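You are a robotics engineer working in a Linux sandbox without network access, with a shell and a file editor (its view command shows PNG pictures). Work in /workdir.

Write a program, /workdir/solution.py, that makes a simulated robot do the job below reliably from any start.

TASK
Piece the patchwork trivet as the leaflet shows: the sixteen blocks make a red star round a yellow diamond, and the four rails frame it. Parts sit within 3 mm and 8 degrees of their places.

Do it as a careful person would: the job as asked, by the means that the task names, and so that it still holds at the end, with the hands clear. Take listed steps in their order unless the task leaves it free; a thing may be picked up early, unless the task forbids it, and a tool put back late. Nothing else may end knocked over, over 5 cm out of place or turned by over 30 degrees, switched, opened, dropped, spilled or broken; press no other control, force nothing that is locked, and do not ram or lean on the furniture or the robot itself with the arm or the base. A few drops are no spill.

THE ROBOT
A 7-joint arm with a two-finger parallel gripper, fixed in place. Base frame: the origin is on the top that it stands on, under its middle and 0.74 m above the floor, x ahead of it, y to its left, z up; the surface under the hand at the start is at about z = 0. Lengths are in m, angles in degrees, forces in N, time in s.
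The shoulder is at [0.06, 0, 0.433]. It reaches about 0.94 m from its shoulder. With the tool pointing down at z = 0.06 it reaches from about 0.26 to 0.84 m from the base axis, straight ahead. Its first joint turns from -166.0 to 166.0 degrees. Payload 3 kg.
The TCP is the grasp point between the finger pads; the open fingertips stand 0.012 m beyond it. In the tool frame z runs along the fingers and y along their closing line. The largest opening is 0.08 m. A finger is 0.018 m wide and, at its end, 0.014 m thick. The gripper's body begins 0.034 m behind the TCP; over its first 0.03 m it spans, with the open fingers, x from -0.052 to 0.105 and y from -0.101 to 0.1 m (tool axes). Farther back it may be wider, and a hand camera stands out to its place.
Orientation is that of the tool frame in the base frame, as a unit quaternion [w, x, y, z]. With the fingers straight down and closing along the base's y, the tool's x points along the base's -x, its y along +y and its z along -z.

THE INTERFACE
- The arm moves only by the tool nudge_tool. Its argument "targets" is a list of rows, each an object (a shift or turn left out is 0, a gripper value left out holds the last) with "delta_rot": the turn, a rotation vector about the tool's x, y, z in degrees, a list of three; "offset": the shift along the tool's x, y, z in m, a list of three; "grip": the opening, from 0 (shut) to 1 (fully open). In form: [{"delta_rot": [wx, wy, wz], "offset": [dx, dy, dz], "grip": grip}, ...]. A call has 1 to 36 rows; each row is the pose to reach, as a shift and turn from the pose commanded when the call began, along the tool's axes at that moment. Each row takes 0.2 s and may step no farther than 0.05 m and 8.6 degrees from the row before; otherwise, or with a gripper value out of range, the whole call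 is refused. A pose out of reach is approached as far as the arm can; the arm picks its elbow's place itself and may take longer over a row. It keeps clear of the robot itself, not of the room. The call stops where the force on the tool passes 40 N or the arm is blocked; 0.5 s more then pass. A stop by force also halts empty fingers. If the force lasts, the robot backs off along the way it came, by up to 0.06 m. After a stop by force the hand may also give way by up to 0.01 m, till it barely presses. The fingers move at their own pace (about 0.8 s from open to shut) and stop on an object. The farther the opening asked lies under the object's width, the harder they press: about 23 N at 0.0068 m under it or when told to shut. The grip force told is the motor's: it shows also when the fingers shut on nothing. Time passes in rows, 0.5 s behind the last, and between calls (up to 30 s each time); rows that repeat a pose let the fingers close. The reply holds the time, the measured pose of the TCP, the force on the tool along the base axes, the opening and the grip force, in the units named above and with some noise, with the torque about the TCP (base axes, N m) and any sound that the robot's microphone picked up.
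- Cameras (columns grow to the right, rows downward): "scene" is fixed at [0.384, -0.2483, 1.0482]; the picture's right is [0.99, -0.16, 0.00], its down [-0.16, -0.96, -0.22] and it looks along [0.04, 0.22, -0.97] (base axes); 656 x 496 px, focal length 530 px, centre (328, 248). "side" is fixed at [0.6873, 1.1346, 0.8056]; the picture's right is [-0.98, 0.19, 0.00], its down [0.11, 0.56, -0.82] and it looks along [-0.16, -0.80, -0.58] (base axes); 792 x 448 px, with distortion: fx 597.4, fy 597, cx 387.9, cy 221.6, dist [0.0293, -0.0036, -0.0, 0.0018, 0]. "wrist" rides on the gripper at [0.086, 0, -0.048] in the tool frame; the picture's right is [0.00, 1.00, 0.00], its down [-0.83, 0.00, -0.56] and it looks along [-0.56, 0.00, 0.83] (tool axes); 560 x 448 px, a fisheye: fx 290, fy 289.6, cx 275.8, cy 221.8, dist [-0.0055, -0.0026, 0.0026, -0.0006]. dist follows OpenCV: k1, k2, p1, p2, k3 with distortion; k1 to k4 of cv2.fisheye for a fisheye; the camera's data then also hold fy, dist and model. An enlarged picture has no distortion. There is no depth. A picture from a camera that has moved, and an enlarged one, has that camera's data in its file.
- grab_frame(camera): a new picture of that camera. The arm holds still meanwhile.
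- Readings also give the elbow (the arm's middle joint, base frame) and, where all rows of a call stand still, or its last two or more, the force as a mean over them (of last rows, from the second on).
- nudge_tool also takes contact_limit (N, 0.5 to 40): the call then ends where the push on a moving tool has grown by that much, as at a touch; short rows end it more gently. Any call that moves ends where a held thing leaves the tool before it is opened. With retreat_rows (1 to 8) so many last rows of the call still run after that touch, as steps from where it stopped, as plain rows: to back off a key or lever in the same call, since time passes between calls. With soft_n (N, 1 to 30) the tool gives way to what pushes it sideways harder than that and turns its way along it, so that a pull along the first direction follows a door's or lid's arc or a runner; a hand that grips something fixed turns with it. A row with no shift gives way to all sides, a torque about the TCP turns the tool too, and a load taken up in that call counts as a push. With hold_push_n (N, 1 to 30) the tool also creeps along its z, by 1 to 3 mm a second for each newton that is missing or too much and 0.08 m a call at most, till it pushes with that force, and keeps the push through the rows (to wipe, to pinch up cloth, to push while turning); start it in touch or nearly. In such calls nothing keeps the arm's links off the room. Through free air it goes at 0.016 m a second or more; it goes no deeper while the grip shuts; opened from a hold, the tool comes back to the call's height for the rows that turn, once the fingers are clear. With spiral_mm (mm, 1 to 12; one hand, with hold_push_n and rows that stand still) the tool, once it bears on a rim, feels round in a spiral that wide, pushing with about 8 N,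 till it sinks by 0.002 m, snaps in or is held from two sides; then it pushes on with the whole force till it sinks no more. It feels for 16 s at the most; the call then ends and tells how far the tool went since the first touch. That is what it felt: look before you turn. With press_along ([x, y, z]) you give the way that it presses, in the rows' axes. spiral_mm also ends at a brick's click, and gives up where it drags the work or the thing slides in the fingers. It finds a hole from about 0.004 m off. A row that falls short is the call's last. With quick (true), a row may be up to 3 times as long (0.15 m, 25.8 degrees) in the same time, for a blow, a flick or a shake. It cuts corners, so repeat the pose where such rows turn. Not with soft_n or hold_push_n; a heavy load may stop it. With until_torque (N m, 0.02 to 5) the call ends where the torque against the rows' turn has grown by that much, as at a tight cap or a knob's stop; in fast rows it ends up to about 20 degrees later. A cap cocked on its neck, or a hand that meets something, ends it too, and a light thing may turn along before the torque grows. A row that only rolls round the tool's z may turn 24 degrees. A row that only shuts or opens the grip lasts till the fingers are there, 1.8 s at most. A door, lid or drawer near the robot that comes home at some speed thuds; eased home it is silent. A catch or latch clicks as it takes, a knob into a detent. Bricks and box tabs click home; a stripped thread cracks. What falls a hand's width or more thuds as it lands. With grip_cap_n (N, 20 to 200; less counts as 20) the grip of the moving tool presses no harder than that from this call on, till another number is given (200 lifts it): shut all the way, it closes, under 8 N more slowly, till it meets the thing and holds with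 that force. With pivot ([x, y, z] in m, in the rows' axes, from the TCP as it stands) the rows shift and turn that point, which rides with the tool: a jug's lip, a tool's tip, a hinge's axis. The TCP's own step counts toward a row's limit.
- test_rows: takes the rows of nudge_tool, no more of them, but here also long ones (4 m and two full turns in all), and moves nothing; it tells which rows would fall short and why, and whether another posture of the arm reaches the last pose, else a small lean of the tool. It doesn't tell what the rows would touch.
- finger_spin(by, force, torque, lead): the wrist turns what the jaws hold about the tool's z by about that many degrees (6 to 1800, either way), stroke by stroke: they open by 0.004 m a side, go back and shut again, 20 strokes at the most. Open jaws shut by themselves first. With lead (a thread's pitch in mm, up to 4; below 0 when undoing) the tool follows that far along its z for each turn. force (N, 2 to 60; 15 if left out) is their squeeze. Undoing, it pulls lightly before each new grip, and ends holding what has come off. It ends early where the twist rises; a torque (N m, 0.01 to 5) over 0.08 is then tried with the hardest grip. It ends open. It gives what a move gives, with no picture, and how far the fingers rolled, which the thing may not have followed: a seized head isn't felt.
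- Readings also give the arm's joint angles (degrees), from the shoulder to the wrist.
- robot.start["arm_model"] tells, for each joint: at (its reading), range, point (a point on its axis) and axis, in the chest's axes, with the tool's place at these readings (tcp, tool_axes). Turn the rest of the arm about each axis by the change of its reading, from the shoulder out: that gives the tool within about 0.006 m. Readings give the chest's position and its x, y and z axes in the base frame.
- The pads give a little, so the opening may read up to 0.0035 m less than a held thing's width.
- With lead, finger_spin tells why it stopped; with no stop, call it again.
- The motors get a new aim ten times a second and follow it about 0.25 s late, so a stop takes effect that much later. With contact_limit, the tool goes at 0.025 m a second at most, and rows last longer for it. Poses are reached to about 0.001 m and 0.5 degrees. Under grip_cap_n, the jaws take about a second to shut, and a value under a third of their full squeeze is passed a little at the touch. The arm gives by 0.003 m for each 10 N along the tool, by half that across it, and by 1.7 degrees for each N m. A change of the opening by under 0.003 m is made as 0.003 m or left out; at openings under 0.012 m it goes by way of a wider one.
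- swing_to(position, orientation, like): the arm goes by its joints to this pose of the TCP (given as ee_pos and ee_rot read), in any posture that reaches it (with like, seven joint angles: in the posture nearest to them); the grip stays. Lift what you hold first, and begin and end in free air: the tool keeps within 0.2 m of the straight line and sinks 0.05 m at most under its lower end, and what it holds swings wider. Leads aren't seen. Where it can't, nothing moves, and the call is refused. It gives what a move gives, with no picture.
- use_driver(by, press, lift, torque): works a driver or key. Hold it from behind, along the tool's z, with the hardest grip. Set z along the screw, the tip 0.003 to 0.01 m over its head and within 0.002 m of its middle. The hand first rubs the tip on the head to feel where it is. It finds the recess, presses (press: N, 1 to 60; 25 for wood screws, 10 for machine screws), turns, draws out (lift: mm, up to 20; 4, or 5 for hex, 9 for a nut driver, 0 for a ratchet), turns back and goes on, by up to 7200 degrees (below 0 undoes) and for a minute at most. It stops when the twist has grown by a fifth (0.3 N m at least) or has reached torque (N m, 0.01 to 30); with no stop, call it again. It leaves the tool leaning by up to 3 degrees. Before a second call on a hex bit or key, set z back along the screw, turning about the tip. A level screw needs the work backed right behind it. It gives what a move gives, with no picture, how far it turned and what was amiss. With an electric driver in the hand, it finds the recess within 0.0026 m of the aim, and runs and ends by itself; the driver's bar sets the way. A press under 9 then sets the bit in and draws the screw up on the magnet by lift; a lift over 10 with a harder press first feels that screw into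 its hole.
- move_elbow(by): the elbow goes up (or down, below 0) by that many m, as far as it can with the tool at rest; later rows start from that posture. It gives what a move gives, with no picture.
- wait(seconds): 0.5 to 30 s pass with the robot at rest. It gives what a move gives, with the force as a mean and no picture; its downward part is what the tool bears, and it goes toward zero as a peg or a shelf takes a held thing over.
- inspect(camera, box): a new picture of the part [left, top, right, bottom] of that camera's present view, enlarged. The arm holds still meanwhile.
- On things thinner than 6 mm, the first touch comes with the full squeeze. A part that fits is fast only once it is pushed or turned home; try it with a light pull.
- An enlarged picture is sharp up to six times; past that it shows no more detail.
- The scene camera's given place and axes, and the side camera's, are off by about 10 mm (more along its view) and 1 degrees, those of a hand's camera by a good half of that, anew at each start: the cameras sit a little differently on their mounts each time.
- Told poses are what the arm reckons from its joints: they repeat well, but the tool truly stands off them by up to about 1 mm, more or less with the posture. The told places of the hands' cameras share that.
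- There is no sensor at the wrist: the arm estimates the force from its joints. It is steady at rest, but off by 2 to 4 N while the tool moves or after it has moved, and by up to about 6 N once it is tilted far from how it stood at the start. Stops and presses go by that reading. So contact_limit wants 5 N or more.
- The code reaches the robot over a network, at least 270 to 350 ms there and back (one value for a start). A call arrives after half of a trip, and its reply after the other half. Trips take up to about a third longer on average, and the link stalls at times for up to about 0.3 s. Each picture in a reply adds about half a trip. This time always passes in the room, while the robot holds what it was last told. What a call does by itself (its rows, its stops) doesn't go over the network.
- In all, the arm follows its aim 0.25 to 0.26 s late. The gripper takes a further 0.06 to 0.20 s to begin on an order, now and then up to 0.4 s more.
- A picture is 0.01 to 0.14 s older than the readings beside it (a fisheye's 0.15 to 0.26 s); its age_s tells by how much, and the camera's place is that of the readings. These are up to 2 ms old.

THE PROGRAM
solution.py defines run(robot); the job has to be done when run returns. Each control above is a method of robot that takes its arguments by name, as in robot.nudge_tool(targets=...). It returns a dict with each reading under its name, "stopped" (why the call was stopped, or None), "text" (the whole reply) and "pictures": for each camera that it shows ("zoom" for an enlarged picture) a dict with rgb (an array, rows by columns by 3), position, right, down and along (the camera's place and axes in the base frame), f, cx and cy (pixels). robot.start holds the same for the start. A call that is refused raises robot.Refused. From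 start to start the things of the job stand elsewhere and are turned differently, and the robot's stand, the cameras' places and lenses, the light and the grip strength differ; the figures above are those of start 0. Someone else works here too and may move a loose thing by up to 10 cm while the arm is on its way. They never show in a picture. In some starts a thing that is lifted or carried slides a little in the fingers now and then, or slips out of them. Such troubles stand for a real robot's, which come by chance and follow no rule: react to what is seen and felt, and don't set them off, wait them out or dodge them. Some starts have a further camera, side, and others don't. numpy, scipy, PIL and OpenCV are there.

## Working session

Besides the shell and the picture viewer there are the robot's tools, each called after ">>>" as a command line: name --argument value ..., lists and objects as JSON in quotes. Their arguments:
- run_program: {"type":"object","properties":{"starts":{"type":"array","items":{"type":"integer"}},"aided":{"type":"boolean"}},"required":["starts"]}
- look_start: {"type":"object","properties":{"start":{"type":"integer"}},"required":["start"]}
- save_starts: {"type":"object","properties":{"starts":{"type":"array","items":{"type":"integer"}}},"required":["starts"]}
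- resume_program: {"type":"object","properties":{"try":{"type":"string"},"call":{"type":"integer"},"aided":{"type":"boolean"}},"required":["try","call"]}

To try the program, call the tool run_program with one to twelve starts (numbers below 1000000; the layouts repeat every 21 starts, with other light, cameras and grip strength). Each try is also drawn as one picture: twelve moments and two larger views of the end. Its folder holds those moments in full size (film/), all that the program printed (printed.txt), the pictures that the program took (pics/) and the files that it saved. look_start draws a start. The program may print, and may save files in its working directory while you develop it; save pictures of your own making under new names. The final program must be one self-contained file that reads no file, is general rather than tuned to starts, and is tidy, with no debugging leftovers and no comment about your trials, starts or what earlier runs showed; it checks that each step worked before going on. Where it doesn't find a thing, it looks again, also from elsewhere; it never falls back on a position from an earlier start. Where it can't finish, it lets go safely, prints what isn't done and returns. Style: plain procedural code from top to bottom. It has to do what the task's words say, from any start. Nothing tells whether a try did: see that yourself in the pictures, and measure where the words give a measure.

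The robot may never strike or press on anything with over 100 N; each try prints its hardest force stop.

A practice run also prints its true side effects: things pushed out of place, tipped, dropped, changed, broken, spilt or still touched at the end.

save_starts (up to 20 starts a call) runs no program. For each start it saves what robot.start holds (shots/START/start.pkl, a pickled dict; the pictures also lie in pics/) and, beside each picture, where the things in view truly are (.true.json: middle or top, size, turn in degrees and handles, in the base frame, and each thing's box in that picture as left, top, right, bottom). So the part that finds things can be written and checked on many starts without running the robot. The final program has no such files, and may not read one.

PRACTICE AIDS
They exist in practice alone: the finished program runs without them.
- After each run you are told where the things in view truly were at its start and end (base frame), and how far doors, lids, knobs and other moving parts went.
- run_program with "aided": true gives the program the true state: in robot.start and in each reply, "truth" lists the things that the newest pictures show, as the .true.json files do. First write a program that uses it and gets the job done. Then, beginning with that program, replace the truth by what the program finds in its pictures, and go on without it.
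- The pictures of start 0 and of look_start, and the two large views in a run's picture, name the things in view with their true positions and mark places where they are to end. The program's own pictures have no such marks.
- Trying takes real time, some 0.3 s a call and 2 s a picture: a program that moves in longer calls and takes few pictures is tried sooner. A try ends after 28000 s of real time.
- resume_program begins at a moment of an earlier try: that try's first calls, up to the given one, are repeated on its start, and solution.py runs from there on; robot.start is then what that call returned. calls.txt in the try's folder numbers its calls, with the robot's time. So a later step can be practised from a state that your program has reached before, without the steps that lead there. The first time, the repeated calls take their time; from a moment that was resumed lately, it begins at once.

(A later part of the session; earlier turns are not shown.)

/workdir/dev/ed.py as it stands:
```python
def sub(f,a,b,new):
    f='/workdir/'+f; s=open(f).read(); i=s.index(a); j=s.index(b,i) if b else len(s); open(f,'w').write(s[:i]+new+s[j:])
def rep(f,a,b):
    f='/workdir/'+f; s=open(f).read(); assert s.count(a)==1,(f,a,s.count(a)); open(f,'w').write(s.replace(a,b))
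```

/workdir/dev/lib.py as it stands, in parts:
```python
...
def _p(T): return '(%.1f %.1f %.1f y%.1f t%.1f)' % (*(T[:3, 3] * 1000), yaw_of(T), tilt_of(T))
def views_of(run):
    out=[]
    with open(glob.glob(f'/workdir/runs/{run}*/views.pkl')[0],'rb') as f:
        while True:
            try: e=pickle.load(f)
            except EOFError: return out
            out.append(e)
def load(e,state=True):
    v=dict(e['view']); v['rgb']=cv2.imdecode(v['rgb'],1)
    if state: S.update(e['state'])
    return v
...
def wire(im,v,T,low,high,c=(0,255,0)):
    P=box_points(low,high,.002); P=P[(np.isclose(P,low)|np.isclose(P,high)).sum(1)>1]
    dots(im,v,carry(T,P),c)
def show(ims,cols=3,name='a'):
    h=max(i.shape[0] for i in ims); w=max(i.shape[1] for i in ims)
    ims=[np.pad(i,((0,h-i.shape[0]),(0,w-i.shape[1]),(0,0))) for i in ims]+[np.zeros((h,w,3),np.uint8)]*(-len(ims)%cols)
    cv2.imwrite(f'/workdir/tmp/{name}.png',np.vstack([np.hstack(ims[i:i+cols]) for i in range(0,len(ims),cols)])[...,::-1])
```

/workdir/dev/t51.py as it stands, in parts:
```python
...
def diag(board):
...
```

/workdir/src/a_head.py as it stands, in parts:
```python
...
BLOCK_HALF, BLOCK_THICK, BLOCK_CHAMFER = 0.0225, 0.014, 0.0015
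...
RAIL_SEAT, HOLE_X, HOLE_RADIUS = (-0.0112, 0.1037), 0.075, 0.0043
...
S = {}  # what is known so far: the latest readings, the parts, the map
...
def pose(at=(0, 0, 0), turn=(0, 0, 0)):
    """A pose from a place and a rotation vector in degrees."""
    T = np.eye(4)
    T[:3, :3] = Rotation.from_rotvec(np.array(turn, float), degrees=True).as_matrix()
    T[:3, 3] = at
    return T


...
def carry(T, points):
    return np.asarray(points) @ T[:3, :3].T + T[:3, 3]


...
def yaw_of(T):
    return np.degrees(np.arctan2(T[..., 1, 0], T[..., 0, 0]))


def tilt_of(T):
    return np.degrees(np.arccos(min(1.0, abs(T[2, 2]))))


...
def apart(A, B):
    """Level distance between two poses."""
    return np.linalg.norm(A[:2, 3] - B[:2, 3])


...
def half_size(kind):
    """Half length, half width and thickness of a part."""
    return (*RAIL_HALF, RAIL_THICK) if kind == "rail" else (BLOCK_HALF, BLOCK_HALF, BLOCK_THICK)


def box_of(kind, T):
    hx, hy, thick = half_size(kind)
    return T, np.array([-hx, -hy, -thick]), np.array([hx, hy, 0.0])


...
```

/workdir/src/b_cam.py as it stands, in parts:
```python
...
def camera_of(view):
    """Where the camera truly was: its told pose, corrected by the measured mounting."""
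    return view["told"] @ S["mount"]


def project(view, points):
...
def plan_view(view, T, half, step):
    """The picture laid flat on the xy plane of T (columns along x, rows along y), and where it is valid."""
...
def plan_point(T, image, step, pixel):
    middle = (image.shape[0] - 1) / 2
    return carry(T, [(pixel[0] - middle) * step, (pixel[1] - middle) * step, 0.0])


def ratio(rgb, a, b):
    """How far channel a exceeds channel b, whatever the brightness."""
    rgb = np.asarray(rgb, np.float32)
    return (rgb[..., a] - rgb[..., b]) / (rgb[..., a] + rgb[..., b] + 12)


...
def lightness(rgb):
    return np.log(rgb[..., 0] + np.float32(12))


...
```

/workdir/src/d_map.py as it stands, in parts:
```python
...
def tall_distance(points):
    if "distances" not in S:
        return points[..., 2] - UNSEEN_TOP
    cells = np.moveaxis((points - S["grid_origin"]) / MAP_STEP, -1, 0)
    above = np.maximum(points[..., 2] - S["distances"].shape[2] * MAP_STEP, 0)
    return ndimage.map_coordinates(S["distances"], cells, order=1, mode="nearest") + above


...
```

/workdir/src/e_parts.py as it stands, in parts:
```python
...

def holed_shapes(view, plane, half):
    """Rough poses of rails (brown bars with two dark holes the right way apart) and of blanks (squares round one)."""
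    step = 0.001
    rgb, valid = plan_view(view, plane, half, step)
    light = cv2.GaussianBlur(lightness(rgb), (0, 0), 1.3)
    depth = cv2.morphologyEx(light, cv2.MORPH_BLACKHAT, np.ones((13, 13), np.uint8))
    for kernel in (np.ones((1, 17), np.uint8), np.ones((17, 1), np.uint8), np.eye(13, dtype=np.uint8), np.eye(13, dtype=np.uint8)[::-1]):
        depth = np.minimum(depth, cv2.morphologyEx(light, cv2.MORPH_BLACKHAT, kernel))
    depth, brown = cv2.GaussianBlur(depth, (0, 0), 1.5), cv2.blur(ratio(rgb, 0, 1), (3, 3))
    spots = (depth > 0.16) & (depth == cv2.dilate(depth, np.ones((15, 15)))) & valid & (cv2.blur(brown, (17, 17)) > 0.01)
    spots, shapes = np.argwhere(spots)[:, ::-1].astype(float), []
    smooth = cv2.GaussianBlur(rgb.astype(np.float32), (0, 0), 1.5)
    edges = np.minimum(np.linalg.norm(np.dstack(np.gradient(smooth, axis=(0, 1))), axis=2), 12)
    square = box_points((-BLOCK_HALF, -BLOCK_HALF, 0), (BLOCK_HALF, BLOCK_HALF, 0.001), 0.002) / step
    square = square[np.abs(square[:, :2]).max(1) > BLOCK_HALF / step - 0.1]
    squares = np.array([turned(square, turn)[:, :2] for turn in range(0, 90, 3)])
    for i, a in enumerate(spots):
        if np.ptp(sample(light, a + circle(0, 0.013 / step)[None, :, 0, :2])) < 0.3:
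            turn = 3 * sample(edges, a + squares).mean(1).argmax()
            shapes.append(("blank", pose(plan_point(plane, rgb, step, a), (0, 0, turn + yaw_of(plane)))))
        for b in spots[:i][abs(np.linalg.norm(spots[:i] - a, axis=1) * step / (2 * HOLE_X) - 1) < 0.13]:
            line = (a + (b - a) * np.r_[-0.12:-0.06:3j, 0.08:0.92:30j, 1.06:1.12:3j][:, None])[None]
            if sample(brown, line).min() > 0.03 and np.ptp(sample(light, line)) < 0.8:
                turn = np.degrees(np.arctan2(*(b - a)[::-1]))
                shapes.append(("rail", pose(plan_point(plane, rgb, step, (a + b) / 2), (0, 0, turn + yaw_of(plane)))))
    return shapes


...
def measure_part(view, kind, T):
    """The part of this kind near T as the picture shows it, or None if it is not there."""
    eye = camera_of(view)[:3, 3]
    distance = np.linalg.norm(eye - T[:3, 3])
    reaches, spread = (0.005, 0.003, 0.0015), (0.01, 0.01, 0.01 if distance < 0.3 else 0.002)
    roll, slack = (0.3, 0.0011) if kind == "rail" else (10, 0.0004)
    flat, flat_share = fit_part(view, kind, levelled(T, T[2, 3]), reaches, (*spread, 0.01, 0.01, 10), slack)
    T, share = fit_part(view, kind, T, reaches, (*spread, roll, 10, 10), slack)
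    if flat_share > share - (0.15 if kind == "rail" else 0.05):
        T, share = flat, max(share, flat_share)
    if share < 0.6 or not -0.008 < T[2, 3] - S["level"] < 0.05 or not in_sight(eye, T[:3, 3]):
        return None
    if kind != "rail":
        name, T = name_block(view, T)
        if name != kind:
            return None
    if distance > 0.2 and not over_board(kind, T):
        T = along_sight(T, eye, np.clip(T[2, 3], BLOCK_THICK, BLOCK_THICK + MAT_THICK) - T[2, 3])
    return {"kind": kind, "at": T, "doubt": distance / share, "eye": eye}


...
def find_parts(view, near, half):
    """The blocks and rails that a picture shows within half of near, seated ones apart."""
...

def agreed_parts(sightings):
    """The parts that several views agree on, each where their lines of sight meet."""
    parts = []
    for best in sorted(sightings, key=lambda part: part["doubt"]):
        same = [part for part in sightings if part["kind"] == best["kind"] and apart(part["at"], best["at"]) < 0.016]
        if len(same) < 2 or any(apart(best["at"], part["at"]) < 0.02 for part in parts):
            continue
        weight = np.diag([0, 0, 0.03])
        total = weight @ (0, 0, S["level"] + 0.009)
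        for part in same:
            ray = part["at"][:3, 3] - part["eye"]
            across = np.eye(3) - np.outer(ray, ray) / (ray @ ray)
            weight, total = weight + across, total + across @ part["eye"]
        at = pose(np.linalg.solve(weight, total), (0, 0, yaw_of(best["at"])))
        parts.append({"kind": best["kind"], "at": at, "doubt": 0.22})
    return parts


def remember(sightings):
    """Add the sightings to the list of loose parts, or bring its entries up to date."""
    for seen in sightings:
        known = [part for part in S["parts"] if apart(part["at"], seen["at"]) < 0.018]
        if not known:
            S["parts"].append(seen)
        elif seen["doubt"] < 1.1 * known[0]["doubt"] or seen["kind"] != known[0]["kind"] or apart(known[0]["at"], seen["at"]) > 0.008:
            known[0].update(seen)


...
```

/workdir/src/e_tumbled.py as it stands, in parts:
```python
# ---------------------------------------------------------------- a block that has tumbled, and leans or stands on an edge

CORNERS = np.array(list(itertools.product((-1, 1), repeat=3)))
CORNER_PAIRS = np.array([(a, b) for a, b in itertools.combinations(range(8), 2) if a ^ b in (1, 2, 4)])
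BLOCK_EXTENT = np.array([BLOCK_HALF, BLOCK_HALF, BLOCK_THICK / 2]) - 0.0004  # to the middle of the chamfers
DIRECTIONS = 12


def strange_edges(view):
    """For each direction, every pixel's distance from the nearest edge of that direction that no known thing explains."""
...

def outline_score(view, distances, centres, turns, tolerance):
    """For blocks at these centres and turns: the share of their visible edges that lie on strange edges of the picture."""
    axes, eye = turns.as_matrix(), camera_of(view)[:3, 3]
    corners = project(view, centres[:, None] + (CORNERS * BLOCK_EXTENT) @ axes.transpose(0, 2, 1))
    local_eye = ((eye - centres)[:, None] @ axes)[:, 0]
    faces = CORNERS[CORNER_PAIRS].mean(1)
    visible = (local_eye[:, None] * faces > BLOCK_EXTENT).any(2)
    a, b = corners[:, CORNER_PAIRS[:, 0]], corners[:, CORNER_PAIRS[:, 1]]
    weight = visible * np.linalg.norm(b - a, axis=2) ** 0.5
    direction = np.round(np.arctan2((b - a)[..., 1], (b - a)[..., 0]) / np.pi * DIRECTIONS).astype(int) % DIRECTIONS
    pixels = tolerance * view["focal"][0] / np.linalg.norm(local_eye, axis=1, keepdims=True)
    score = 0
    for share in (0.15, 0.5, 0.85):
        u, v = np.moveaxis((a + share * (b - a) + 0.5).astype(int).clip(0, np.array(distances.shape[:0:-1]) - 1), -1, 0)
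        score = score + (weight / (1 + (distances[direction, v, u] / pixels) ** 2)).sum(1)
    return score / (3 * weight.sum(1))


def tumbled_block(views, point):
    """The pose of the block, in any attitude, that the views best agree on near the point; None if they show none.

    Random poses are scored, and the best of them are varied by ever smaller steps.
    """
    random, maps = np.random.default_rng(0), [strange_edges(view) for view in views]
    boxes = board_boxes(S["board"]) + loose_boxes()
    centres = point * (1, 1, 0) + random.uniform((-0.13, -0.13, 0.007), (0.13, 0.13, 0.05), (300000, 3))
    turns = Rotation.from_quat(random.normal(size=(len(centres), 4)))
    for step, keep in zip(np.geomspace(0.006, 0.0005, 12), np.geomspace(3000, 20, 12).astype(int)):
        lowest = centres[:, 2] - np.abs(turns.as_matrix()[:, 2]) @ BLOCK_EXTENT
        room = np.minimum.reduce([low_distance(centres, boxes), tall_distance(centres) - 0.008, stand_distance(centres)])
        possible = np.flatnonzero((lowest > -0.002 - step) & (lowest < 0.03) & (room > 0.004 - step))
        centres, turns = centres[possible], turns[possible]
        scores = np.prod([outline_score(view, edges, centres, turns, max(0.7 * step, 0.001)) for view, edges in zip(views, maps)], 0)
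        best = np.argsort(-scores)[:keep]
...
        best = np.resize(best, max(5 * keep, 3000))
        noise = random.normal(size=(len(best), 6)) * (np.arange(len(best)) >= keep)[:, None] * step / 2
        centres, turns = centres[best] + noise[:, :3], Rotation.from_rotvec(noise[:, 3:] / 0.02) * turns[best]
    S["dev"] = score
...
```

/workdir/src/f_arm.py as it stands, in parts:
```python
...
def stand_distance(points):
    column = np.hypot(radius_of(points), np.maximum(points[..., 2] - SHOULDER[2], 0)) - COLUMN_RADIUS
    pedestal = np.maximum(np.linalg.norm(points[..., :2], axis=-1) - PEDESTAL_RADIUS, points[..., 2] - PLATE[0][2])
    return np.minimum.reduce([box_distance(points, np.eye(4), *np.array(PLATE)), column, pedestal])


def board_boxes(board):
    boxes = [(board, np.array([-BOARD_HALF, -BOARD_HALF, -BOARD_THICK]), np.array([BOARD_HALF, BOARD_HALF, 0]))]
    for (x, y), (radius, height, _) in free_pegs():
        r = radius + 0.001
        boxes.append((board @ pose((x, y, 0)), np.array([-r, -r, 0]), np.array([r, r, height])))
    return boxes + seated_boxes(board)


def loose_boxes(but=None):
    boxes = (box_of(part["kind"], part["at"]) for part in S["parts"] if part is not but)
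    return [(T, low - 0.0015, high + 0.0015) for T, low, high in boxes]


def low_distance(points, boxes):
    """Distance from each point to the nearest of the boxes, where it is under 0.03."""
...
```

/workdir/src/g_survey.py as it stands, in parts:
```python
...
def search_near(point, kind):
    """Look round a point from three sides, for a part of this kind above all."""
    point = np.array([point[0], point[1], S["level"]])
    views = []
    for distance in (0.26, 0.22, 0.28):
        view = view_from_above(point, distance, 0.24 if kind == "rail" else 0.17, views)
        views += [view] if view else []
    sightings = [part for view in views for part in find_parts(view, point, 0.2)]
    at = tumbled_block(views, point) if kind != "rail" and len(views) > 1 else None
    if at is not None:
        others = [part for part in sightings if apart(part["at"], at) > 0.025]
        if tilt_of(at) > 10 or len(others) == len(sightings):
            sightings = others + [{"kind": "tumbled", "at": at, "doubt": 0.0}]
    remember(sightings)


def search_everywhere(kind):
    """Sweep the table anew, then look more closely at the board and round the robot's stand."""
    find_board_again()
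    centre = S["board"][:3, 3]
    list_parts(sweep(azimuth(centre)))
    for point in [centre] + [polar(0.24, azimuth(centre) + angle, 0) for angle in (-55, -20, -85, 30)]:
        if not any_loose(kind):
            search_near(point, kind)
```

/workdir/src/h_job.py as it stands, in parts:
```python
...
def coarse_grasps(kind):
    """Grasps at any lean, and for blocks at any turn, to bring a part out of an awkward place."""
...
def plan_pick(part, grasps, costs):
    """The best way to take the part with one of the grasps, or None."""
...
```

View /workdir/tmp/a.png

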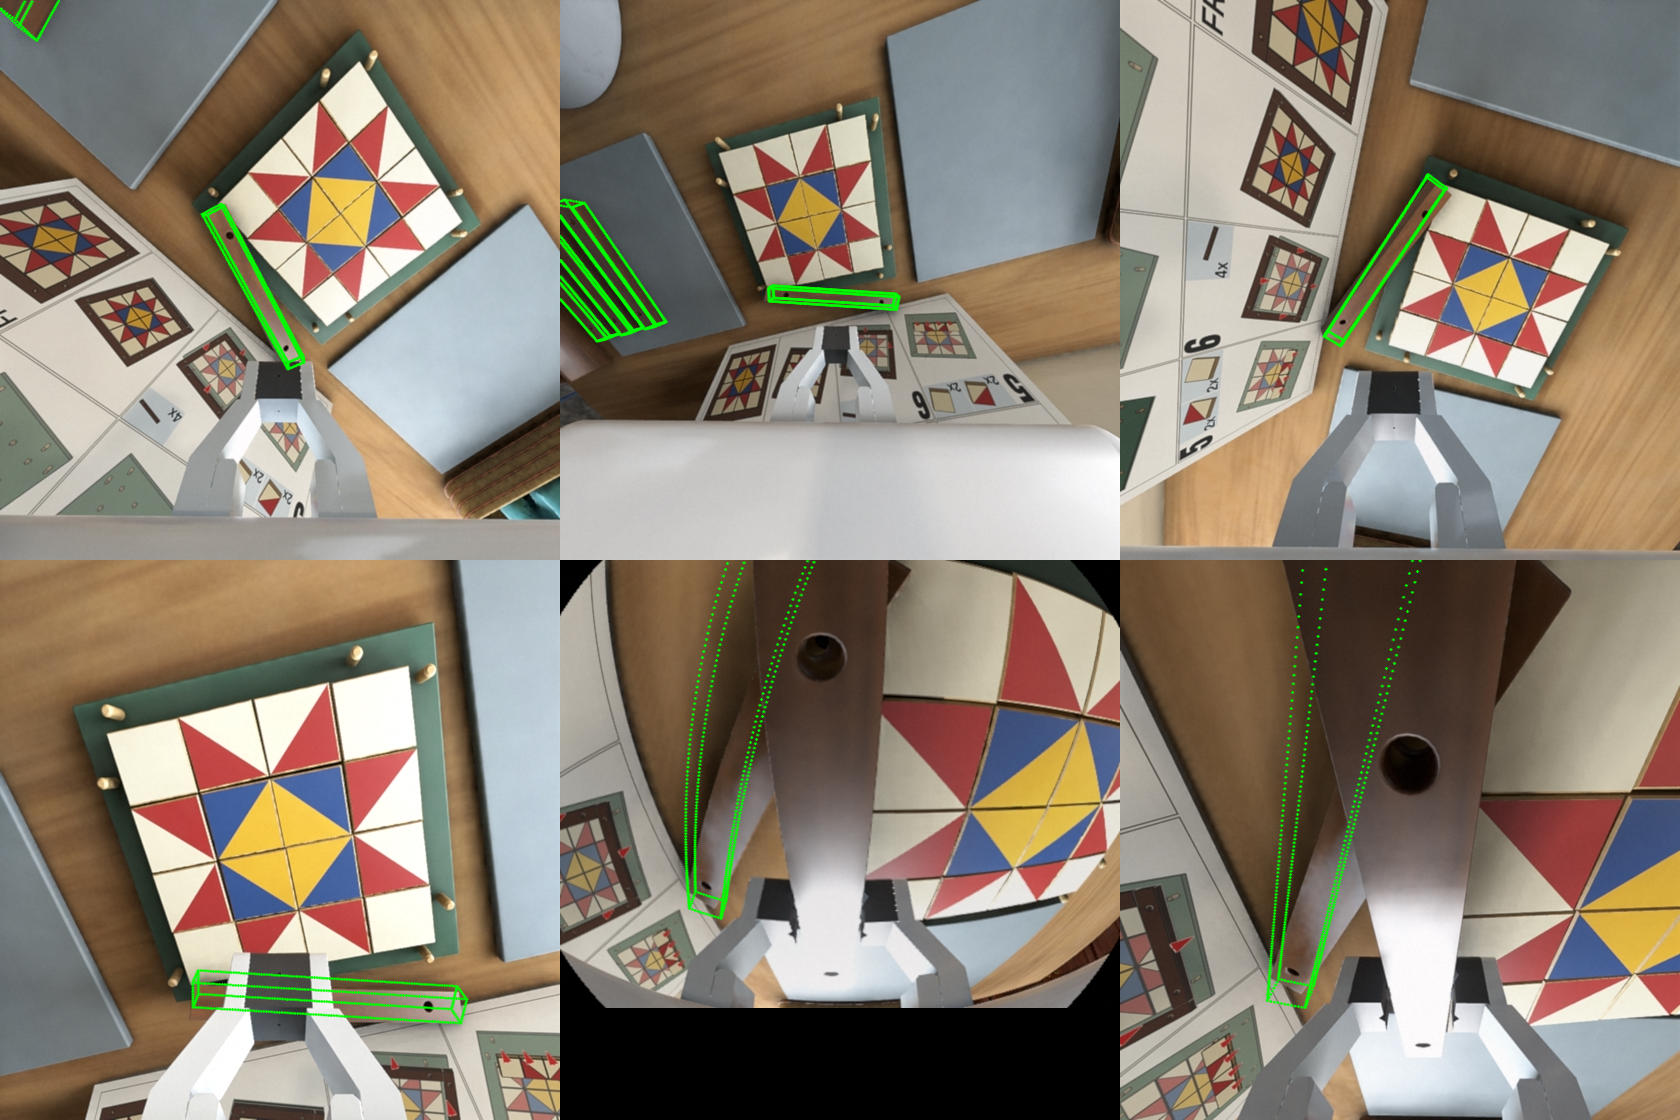

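```bash
cd /workdir && python - <<'E'
exec(open('/workdir/dev/ed.py').read())
f='src/e_parts.py'
rep(f,'if flat_share > share - (0.15 if kind == "rail" else 0.05):','if flat_share > share - (0.15 if kind in ("rail", "blank") else 0.05):')
sub(f,'def agreed_parts(','def remember(','''def meeting_point(sightings, points, pull):
    """Where the sightings' lines of sight to these points meet; pull draws it towards the usual height of a part."""
    weight = np.diag([0, 0, pull])
    total = weight @ (0, 0, S["level"] + 0.009)
    for part, point in zip(sightings, points):
        ray = point - part["eye"]
        across = np.eye(3) - np.outer(ray, ray) / (ray @ ray)
        weight, total = weight + across, total + across @ part["eye"]
    return np.linalg.solve(weight, total)


def agreed_parts(sightings):
    """The parts that several views agree on."""
    parts = []
    for best in sorted(sightings, key=lambda part: part["doubt"]):
        same = [part for part in sightings if part["kind"] == best["kind"] and apart(part["at"], best["at"]) < 0.016]
        if len(same) > 1 and all(apart(best["at"], part["at"]) > 0.02 for part in parts):
            at = pose(meeting_point(same, [part["at"][:3, 3] for part in same], 0.03), (0, 0, yaw_of(best["at"])))
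            parts.append({"kind": best["kind"], "at": at, "doubt": 0.22})
    return parts


''')
f='src/e_tumbled.py'
rep(f,'a block that has tumbled, and leans or stands on an edge','parts that have fallen, and lean or stand on an edge')
open('/workdir/'+f,'a').write('''
def leaning_rail(sightings):
    """The pose of a rail that is not level, from where the lines of sight to its two holes meet; None if there is none."""
    rails = [part for part in sightings if part["kind"] == "rail"]
    for first in rails:
        same = [part for part in rails if apart(part["at"], first["at"]) < 0.025]
        if len(same) > 1:
            ends = [HOLE_X * part["at"][:3, 0] * np.sign(part["at"][:3, 0] @ first["at"][:3, 0]) for part in same]
            a, b = (meeting_point(same, [part["at"][:3, 3] + side * end for part, end in zip(same, ends)], 0.001) for side in (-1, 1))
            length = np.linalg.norm(b - a)
            if abs(length - 2 * HOLE_X) < 0.004 and abs(b - a)[2] > 0.008:
                yaw, pitch = np.degrees([np.arctan2(*(b - a)[1::-1]), np.arcsin((a - b)[2] / length)])
                return pose((a + b) / 2, (0, 0, yaw)) @ pose(turn=(0, pitch, 0))
    return None

''')
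E
tail -22 src/e_tumbled.py | head -8
cat > dev/t60.py <<'E'
exec(open('/workdir/dev/lib.py').read())
run='024'; V=views_of(run); S.update(pickle.load(open('/workdir/runs/024_start40/S.pkl','rb')))
views=[load(V[n]) for n in (126,127,128)]; pt=np.array(V[126]['args'][0])
s=[p for v in views for p in find_parts(v,pt,.2)]
for p in s: print(p['kind'],_p(p['at']),p['doubt'],p['eye']*1000)
for v in views: print([(k,_p(T)) for k,T in holed_shapes(v,pose((*pt[:2],.021)),.28) if k=='rail'])
T=leaning_rail(s); print(T is not None and _p(T))
ims=[]
for v in views:
    im=v['rgb'].copy(); wire(im,v,*box_of('rail',T)); ims.append(im)
g,c=coarse_grasps('rail'); pl=plan_pick(dict(kind='rail',at=T),g,c); print(pl and (pl['cost'],_p(pl['way'][-1])))
show(ims,3)
E
python dev/t60.py
```

```text
        best = np.resize(best, max(5 * keep, 3000))
        noise = random.normal(size=(len(best), 6)) * (np.arange(len(best)) >= keep)[:, None] * step / 2
        centres, turns = centres[best] + noise[:, :3], Rotation.from_rotvec(noise[:, 3:] / 0.02) * turns[best]
    S["dev"] = score
    return T @ pose(turn=(180 * (T[2, 2] < 0), 0, 0)) @ pose((0, 0, BLOCK_THICK / 2)) if score > 0.55 else None



rail (487.1 -143.9 23.5 y-155.8 t0.0) 0.32778838083094586 [ 413.5 -113.6  258.9]
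rail (484.0 -146.0 26.6 y-154.2 t0.0) 0.3429034712634758 [452.3 -68.7 220.3]
rail (480.2 -142.1 7.7 y-158.0 t15.0) 0.42342922889351897 [ 439.3 -172.8  278.5]
[('rail', '(487.0 -144.1 21.0 y-155.8 t0.0)')]
[('rail', '(485.0 -147.1 21.0 y-154.4 t0.0)')]
[('rail', '(486.0 -141.6 21.0 y-157.8 t0.0)')]
FalseTraceback (most recent call last):
  File "/workdir/dev/t60.py", line 10, in <module>
    im=v['rgb'].copy(); wire(im,v,*box_of('rail',T)); ims.append(im)
                        ~~~~^^^^^^^^^^^^^^^^^^^^^^^^
  File "<string>", line 32, in wire
  File "<string>", line 62, in carry
TypeError: 'NoneType' object is not subscriptable
```

```bash
cd /workdir && python - <<'E'
exec(open('/workdir/dev/ed.py').read())
f='src/e_parts.py'
sub(f,'def meeting_point(','def remember(','''def agreed_parts(sightings):
    """The parts that several views agree on, each where their lines of sight meet."""
    parts = []
    for best in sorted(sightings, key=lambda part: part["doubt"]):
        same = [part for part in sightings if part["kind"] == best["kind"] and apart(part["at"], best["at"]) < 0.016]
        if len(same) < 2 or any(apart(best["at"], part["at"]) < 0.02 for part in parts):
            continue
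        weight = np.diag([0, 0, 0.03])
        total = weight @ (0, 0, S["level"] + 0.009)
        for part in same:
            ray = part["at"][:3, 3] - part["eye"]
            across = np.eye(3) - np.outer(ray, ray) / (ray @ ray)
            weight, total = weight + across, total + across @ part["eye"]
        at = pose(np.linalg.solve(weight, total), (0, 0, yaw_of(best["at"])))
        parts.append({"kind": best["kind"], "at": at, "doubt": 0.22})
    return parts


''')
f='src/e_tumbled.py'
rep(f,'BLOCK_EXTENT = np.array([BLOCK_HALF, BLOCK_HALF, BLOCK_THICK / 2]) - 0.0004  # to the middle of the chamfers\n','')
sub(f,'def outline_score(',None,'''def outline_score(view, distances, extent, centres, turns, tolerance):
    """For boxes at these centres and turns: the share of their visible edges that lie on strange edges of the picture."""
    axes, eye = turns.as_matrix(), camera_of(view)[:3, 3]
    corners = project(view, centres[:, None] + (CORNERS * extent) @ axes.transpose(0, 2, 1))
    local_eye = ((eye - centres)[:, None] @ axes)[:, 0]
    faces = CORNERS[CORNER_PAIRS].mean(1)
    visible = (local_eye[:, None] * faces > extent).any(2)
    a, b = corners[:, CORNER_PAIRS[:, 0]], corners[:, CORNER_PAIRS[:, 1]]
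    weight = visible * np.linalg.norm(b - a, axis=2) ** 0.5
    direction = np.round(np.arctan2((b - a)[..., 1], (b - a)[..., 0]) / np.pi * DIRECTIONS).astype(int) % DIRECTIONS
    pixels = tolerance * view["focal"][0] / np.linalg.norm(local_eye, axis=1, keepdims=True)
    score = 0
    for share in (0.15, 0.5, 0.85):
        u, v = np.moveaxis((a + share * (b - a) + 0.5).astype(int).clip(0, np.array(distances.shape[:0:-1]) - 1), -1, 0)
        score = score + (weight / (1 + (distances[direction, v, u] / pixels) ** 2)).sum(1)
    return score / (3 * weight.sum(1))


def fallen_part(views, kind, point, sightings):
    """The pose of a part not known so far, in any attitude, that the views best agree on; None if they show none.

    Random poses are scored (a block's near the point, a rail's near where rails were sighted), and the best
    of them are varied by ever smaller steps.
    """
    random, count = np.random.default_rng(0), 300000
    rails = [part["at"] for part in sightings if part["kind"] == "rail"]
    if len(views) < 2 or kind == "rail" and not rails:
        return None
    if kind == "rail":
        seeds = random.choice(rails, count)
        centres = seeds[:, :3, 3] + random.uniform(-0.025, 0.025, (count, 3))
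        turns = Rotation.from_euler("ZYX", random.uniform(-1, 1, (count, 3)) * (5, 15, 30) + np.outer(yaw_of(seeds), (1, 0, 0)), degrees=True)
    else:
        centres = point * (1, 1, 0) + random.uniform((-0.13, -0.13, 0.007), (0.13, 0.13, 0.05), (count, 3))
        turns = Rotation.from_quat(random.normal(size=(count, 4)))
    extent = np.multiply(half_size(kind), (1, 1, 0.5)) - 0.0004  # to the middle of the chamfers
    maps, boxes = [strange_edges(view) for view in views], board_boxes(S["board"]) + loose_boxes()
    for step, keep in zip(np.geomspace(0.006, 0.0005, 12), np.geomspace(3000, 20, 12).astype(int)):
        lowest = centres[:, 2] - np.abs(turns.as_matrix()[:, 2]) @ extent
        room = np.minimum.reduce([low_distance(centres, boxes), tall_distance(centres) - 0.008, stand_distance(centres)])
        possible = np.flatnonzero((lowest > -0.002 - step) & (lowest < 0.03) & (room > 0.004 - step))
        if not len(possible):
            return None
        centres, turns, tolerance = centres[possible], turns[possible], max(0.7 * step, 0.001)
        scores = np.prod([outline_score(view, edges, extent, centres, turns, tolerance) for view, edges in zip(views, maps)], 0)
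        best = np.argsort(-scores)[:keep]
        T, score = pose(centres[best[0]], turns[best[0]].as_rotvec(degrees=True)), scores[best[0]] ** (1 / len(views))
        best = np.resize(best, max(5 * keep, 3000))
        noise = random.normal(size=(len(best), 6)) * (np.arange(len(best)) >= keep)[:, None] * step / 2
        centres, turns = centres[best] + noise[:, :3], turns[best] * Rotation.from_rotvec(noise[:, 3:] / extent[[1, 0, 0]])
    S["dev"] = score, T
    return T @ pose(turn=(180 * (T[2, 2] < 0), 0, 0)) @ pose((0, 0, half_size(kind)[2] / 2)) if score > 0.55 else None


''')
E
cat > dev/t58.py <<'E'
exec(open('/workdir/dev/lib.py').read())
# fallen-part search on logged views: RUN:n,n,n[:rail]
ims=[]
for arg in sys.argv[1:]:
    run,ns,*h=arg.split(':'); V=views_of(run); ns=[int(n) for n in ns.split(',')]; kind=h[0] if h else 'cream'
    S.update(pickle.load(open(glob.glob(f'/workdir/runs/{run}*/S.pkl')[0],'rb')))
    views=[load(V[n]) for n in ns[::-1]][::-1]; pt=np.array(V[ns[0]]['args'][0])
    sg=[p for v in views for p in find_parts(v,pt,.2)] if h else []; t=time.time()
    R=fallen_part(views,kind,pt,sg); s,T=S['dev']; T=T@pose((0,0,.007)); print(arg,R is not None,_p(T),round(s,2),'%.1fs'%(time.time()-t))
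    if R is not None and h:
        pl=plan_pick(dict(kind='rail',at=R),*coarse_grasps('rail')); print(pl and (pl['cost'],_p(pl['way'][-1])))
    for v in views[:3]:
        im=v['rgb'].copy(); im[strange_edges(v).min(0)==0]=(0,0,255); wire(im,v,*box_of(kind,T))
        c=project(v,T[:3,3]).astype(int); x0,y0=np.clip(c-130,0,300); ims.append(cv2.resize(im[y0:y0+260,x0:x0+260],None,fx=1.3,fy=1.3))
    ims+= [ims[-1]*0]*(3-len(views[:3]))
show(ims,3)
E
python dev/t58.py 024:126,127,128:rail 021_start32:89,90,91:rail 023_start35:97,98,99 023_start35:125,126,127:rail
```

```text
024:126,127,128:rail True (501.5 -135.6 27.1 y-157.5 t27.8) 0.59 2.9s
NoneTraceback (most recent call last):
  File "/workdir/dev/t58.py", line 7, in <module>
    views=[load(V[n]) for n in ns[::-1]][::-1]; pt=np.array(V[ns[0]]['args'][0])
                                                            ~~~~~~~~~~~~~~~~^^^
IndexError: tuple index out of range
```

View /workdir/tmp/a.png

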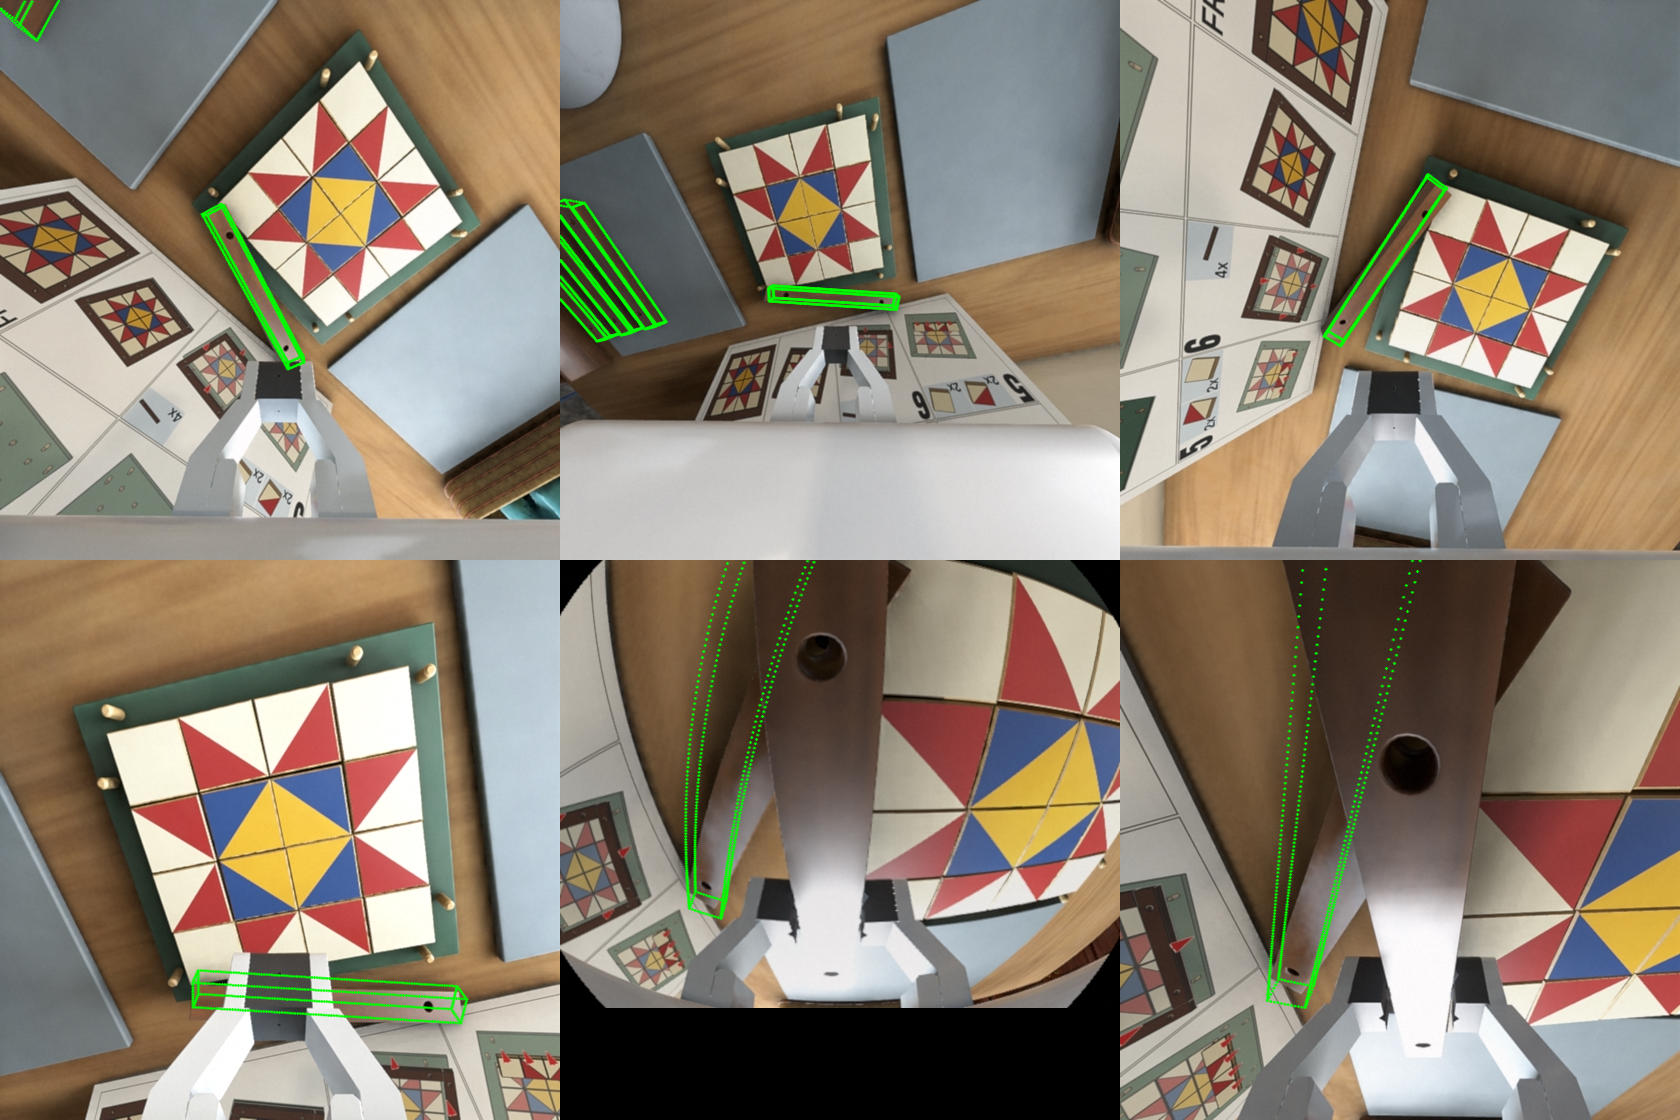

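```bash
cd /workdir && python dev/t58.py 024:126,127,128:rail 023_start35:97,98,99 
```

```text
024:126,127,128:rail True (501.5 -135.6 27.1 y-157.5 t27.8) 0.59 3.1s
None
023_start35:97,98,99 True (302.6 -8.1 20.5 y116.1 t24.9) 0.67 3.8s
```

View /workdir/tmp/a.png

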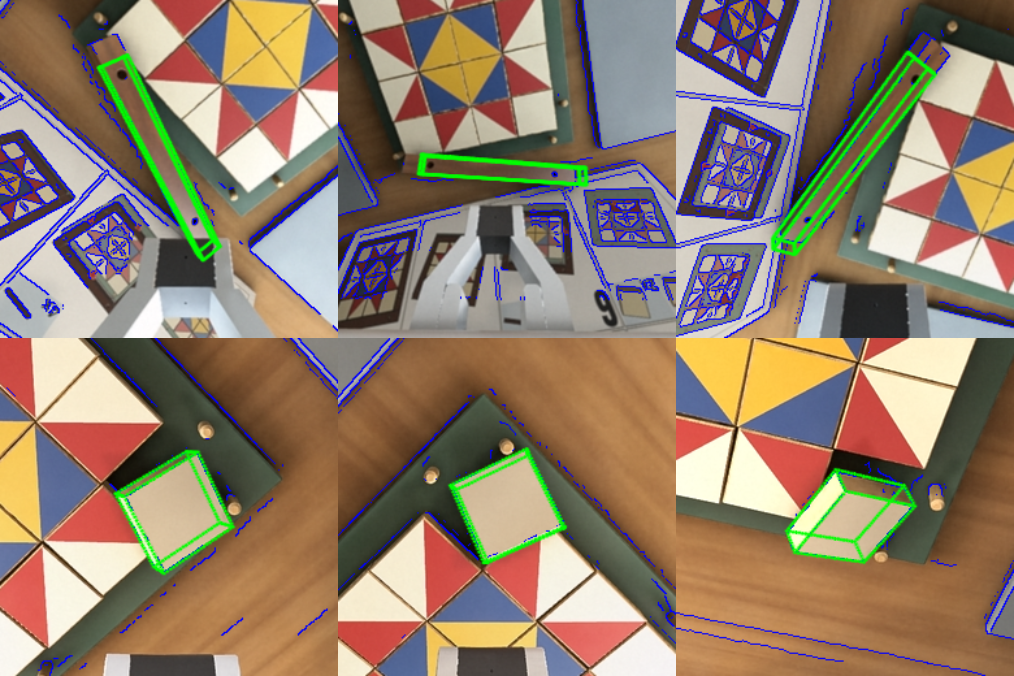

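```bash
cd /workdir && python - <<'E'
exec(open('/workdir/dev/ed.py').read())
f='src/e_parts.py'
sub(f,'def agreed_parts(','def remember(','''def meeting_point(eyes, points, pull):
    """Where the lines from the eyes through the points meet; pull draws that towards the usual height of a part's top."""
    weight = np.diag([0, 0, pull])
    total = weight @ (0, 0, S["level"] + 0.009)
    for eye, ray in zip(eyes, np.subtract(points, eyes)):
        across = np.eye(3) - np.outer(ray, ray) / (ray @ ray)
        weight, total = weight + across, total + across @ eye
    return np.linalg.solve(weight, total)


def agreed_parts(sightings):
    """The parts that several views agree on."""
    parts = []
    for best in sorted(sightings, key=lambda part: part["doubt"]):
        same = [part for part in sightings if part["kind"] == best["kind"] and apart(part["at"], best["at"]) < 0.016]
        if len(same) > 1 and all(apart(best["at"], part["at"]) > 0.02 for part in parts):
            point = meeting_point([part["eye"] for part in same], [part["at"][:3, 3] for part in same], 0.03)
            parts.append({"kind": best["kind"], "at": pose(point, (0, 0, yaw_of(best["at"]))), "doubt": 0.22})
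    return parts


''')
sub(f,'def holed_shapes(','    smooth = cv2','''def dark_spots(rgb, valid):
    """The pixels of round, dark spots in wood, in a plan view with steps of a millimetre."""
    light = cv2.GaussianBlur(lightness(rgb), (0, 0), 1.3)
    kernels = np.ones((13, 13)), np.ones((1, 17)), np.ones((17, 1)), np.eye(13), np.eye(13)[::-1]
    depth = np.min([cv2.morphologyEx(light, cv2.MORPH_BLACKHAT, np.uint8(kernel)) for kernel in kernels], 0)
    depth = cv2.GaussianBlur(depth, (0, 0), 1.5)
    spots = (depth > 0.16) & (depth == cv2.dilate(depth, np.ones((15, 15)))) & valid & (cv2.blur(ratio(rgb, 0, 1), (17, 17)) > 0.01)
    return np.argwhere(spots)[:, ::-1].astype(float)


def holed_shapes(view, plane, half):
    """Rough poses of rails (brown bars with two dark holes the right way apart) and of blanks (squares round one)."""
    step = 0.001
    rgb, valid = plan_view(view, plane, half, step)
    spots, shapes = dark_spots(rgb, valid), []
    light, brown = cv2.GaussianBlur(lightness(rgb), (0, 0), 1.3), cv2.blur(ratio(rgb, 0, 1), (3, 3))
''')
f='src/e_tumbled.py'
rep(f,'DIRECTIONS = 12\n','BLOCK_EXTENT = np.array([BLOCK_HALF, BLOCK_HALF, BLOCK_THICK / 2]) - 0.0004  # to the middle of the chamfers\nDIRECTIONS = 12\n')
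rep(f,'distances, extent, centres, turns, tolerance):\n    """For boxes','distances, centres, turns, tolerance):\n    """For blocks')
rep(f,'(CORNERS * extent)','(CORNERS * BLOCK_EXTENT)')
rep(f,'faces > extent)','faces > BLOCK_EXTENT)')
sub(f,'def fallen_part(',None,'''def tumbled_block(views, point):
    """The pose of a block not known so far, in any attitude, that the views best agree on near the point; None if they show none.

    Random poses are scored, and the best of them are varied by ever smaller steps.
    """
    random, maps = np.random.default_rng(0), [strange_edges(view) for view in views]
    boxes = board_boxes(S["board"]) + loose_boxes()
    centres = point * (1, 1, 0) + random.uniform((-0.13, -0.13, 0.007), (0.13, 0.13, 0.05), (300000, 3))
    turns = Rotation.from_quat(random.normal(size=(len(centres), 4)))
    for step, keep in zip(np.geomspace(0.006, 0.0005, 12), np.geomspace(3000, 20, 12).astype(int)):
        lowest = centres[:, 2] - np.abs(turns.as_matrix()[:, 2]) @ BLOCK_EXTENT
        room = np.minimum.reduce([low_distance(centres, boxes), tall_distance(centres) - 0.008, stand_distance(centres)])
        possible = np.flatnonzero((lowest > -0.002 - step) & (lowest < 0.03) & (room > 0.004 - step))
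        if not len(possible):
            return None
        centres, turns = centres[possible], turns[possible]
        scores = np.prod([outline_score(view, edges, centres, turns, max(0.7 * step, 0.001)) for view, edges in zip(views, maps)], 0)
        best = np.argsort(-scores)[:keep]
        T, score = pose(centres[best[0]], turns[best[0]].as_rotvec(degrees=True)), scores[best[0]] ** (1 / len(views))
        best = np.resize(best, max(5 * keep, 3000))
        noise = random.normal(size=(len(best), 6)) * (np.arange(len(best)) >= keep)[:, None] * step / 2
        centres, turns = centres[best] + noise[:, :3], Rotation.from_rotvec(noise[:, 3:] / 0.02) * turns[best]
    S["dev"] = score, T
    return T @ pose(turn=(180 * (T[2, 2] < 0), 0, 0)) @ pose((0, 0, BLOCK_THICK / 2)) if score > 0.55 else None


def hole_near(views, point):
    """Where the views' lines of sight to a dark spot near the point meet, or None."""
    eyes, spots = [], []
    for view in views:
        rgb, valid = plan_view(view, pose(point), 0.032, 0.001)
        near = [plan_point(pose(point), rgb, 0.001, pixel) for pixel in dark_spots(rgb, valid)]
        spot = min(near, key=lambda spot: np.linalg.norm(spot - point), default=np.inf)
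        if np.linalg.norm(spot - point) < 0.014:
            eyes.append(camera_of(view)[:3, 3])
            spots.append(spot)
    return meeting_point(eyes, spots, 0.001) if len(spots) > 1 else None


def leaning_rail(views, T):
    """The pose of the rail near T if its holes lie at different heights, else None."""
    a, b = (hole_near(views, carry(T, (x, 0, 0))) for x in (-HOLE_X, HOLE_X))
    if a is None or b is None or abs(np.linalg.norm(b - a) - 2 * HOLE_X) > 0.004 or abs(b - a)[2] < 0.008:
        return None
    x, y, z = b - a
    return pose((a + b) / 2, (0, 0, np.degrees(np.arctan2(y, x)))) @ pose(turn=(0, -np.degrees(np.arctan2(z, np.hypot(x, y))), 0))


''')
rep('dev/t60.py','T=leaning_rail(s); print(T is not None and _p(T))','''for v in views:
  for k,T in holed_shapes(v,pose((*pt[:2],.021)),.28):
    if k=='rail': print([hole_near(views,carry(T,(x,0,0)))*1000 for x in (-.075,.075)]); R=leaning_rail(views,T); print(R is not None and _p(R))
T=R''')
E
python dev/t60.py
```

```text
rail (487.1 -143.9 23.5 y-155.8 t0.0) 0.32778838083094586 [ 413.5 -113.6  258.9]
rail (484.0 -146.0 26.6 y-154.2 t0.0) 0.3429034712634758 [452.3 -68.7 220.3]
rail (480.2 -142.1 7.7 y-158.0 t15.0) 0.42342922889351897 [ 439.3 -172.8  278.5]
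[('rail', '(487.0 -144.1 21.0 y-155.8 t0.0)')]
[('rail', '(485.0 -147.1 21.0 y-154.4 t0.0)')]
[('rail', '(486.0 -141.6 21.0 y-157.8 t0.0)')]
[array([ 555.4, -113.4,   21. ]), array([ 417.5, -170.2,   39.5])]
(486.5 -141.8 30.3 y-157.6 t7.1)
[array([ 555.6, -113.7,   21. ]), array([ 418. , -169.7,   40. ])]
(486.8 -141.7 30.5 y-157.9 t7.3)
[array([ 555.5, -113.3,   21. ]), array([ 416. , -171.9,    7.4])]
(485.7 -142.6 14.2 y-157.2 t5.1)
None
```

View /workdir/tmp/a.png

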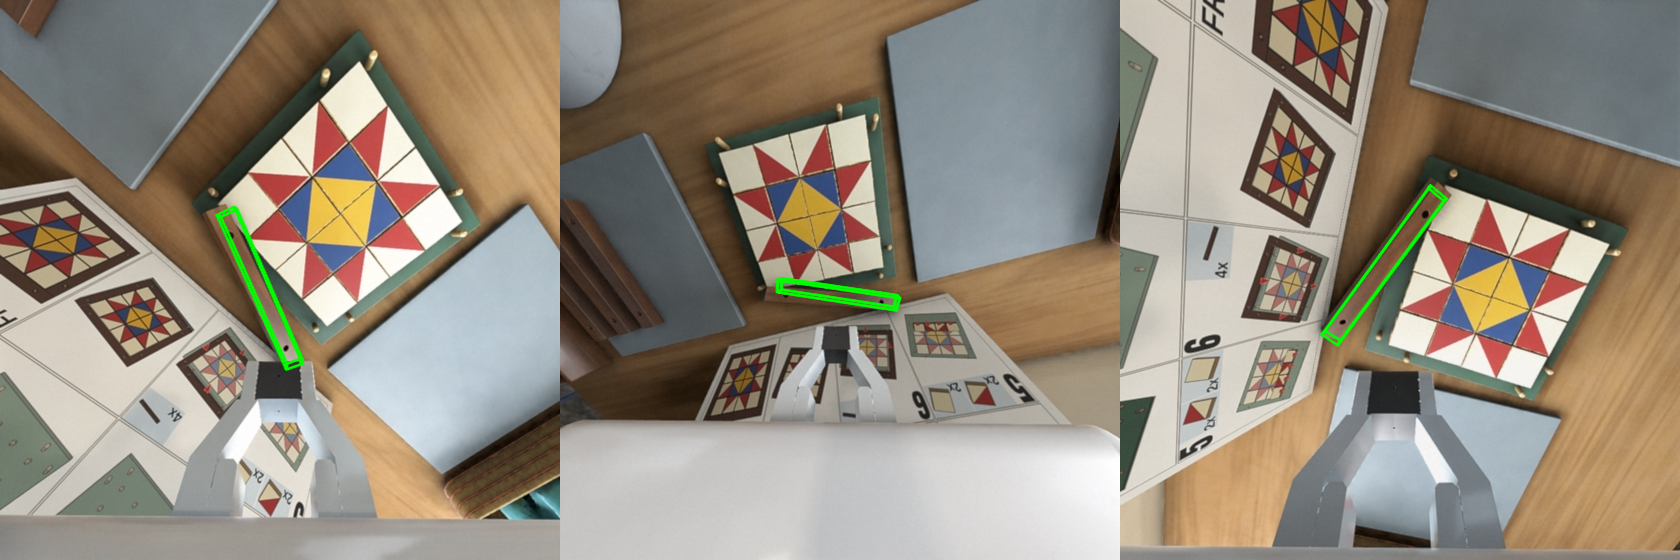

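```bash
cd /workdir && python - <<'E'
exec(open('/workdir/dev/ed.py').read())
f='src/e_tumbled.py'
sub(f,'def hole_near(','def leaning_rail(','''def hole_near(views, point):
    """The dark spot near the point at which the views' lines of sight meet best, or None."""
    eyes, choices, best = [], [], (0.0015, None)
    for view in views:
        rgb, valid = plan_view(view, pose(point), 0.032, 0.001)
        spots = [plan_point(pose(point), rgb, 0.001, pixel) for pixel in dark_spots(rgb, valid)]
        spots = [spot for spot in spots if np.linalg.norm(spot - point) < 0.016]
        if spots:
            eyes.append(camera_of(view)[:3, 3])
            choices.append(spots)
    for spots in itertools.product(*choices) if len(eyes) > 1 else ():
        hole, rays = meeting_point(eyes, spots, 0.001), np.subtract(spots, eyes)
        miss = (np.linalg.norm(np.cross(hole - eyes, rays), axis=1) / np.linalg.norm(rays, axis=1)).max()
        if miss < best[0]:
            best = miss, hole
    return best[1]


''')
f='src/g_survey.py'
sub(f,'    at = tumbled_block(views, point)','def search_everywhere','''    if kind == "rail":
        for part in sightings:
            at = leaning_rail(views, part["at"]) if part["kind"] == "rail" else None
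            if at is not None:
                part.update(at=at, doubt=0.0)
    elif len(views) > 1 and (at := tumbled_block(views, point)) is not None:
        same = [part for part in sightings if tilt_of(at) < 12 and np.linalg.norm((part["at"] - at)[:3, 3]) < 0.007]
        sightings = [part for part in sightings if part["kind"] == "rail" or apart(part["at"], at) > 0.025]
        sightings += same or [{"kind": "tumbled", "at": at, "doubt": 0.0}]
    remember(sightings)


''')
E
python dev/t60.py; grep -n '"tumbled"' src/*.py
```

```text
rail (487.1 -143.9 23.5 y-155.8 t0.0) 0.32778838083094586 [ 413.5 -113.6  258.9]
rail (484.0 -146.0 26.6 y-154.2 t0.0) 0.3429034712634758 [452.3 -68.7 220.3]
rail (480.2 -142.1 7.7 y-158.0 t15.0) 0.42342922889351897 [ 439.3 -172.8  278.5]
[('rail', '(487.0 -144.1 21.0 y-155.8 t0.0)')]
[('rail', '(485.0 -147.1 21.0 y-154.4 t0.0)')]
[('rail', '(486.0 -141.6 21.0 y-157.8 t0.0)')]
[array([ 555.4, -113.4,   21. ]), array([ 417.5, -170.2,   39.5])]
(486.5 -141.8 30.3 y-157.6 t7.1)
[array([ 555.6, -113.7,   21. ]), array([ 418. , -169.7,   40. ])]
(486.8 -141.7 30.5 y-157.9 t7.3)
[array([ 555.5, -113.3,   21. ]), array([ 417.5, -170.2,   39.5])]
(486.5 -141.8 30.3 y-157.6 t7.1)
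(np.float64(1.5250483300914033), '(414.5 -171.4 44.6 y-157.6 t4.9)')
src/a_head.py:15:# upside down shows bare wood with a hole and is "blank"; one that leans is "tumbled".
src/a_head.py:16:UNNAMED = ("blank", "tumbled")
src/g_survey.py:201:        sightings += same or [{"kind": "tumbled", "at": at, "doubt": 0.0}]
src/h_job.py:108:        looked = part["kind"] == "tumbled" or look_at_part(part)
src/h_job.py:134:    if part["kind"] != "tumbled" and not feel_top(part, plan):
src/h_job.py:138:    if part["kind"] == "tumbled" and move(*plan["way"][:2], contact_limit=10):
```

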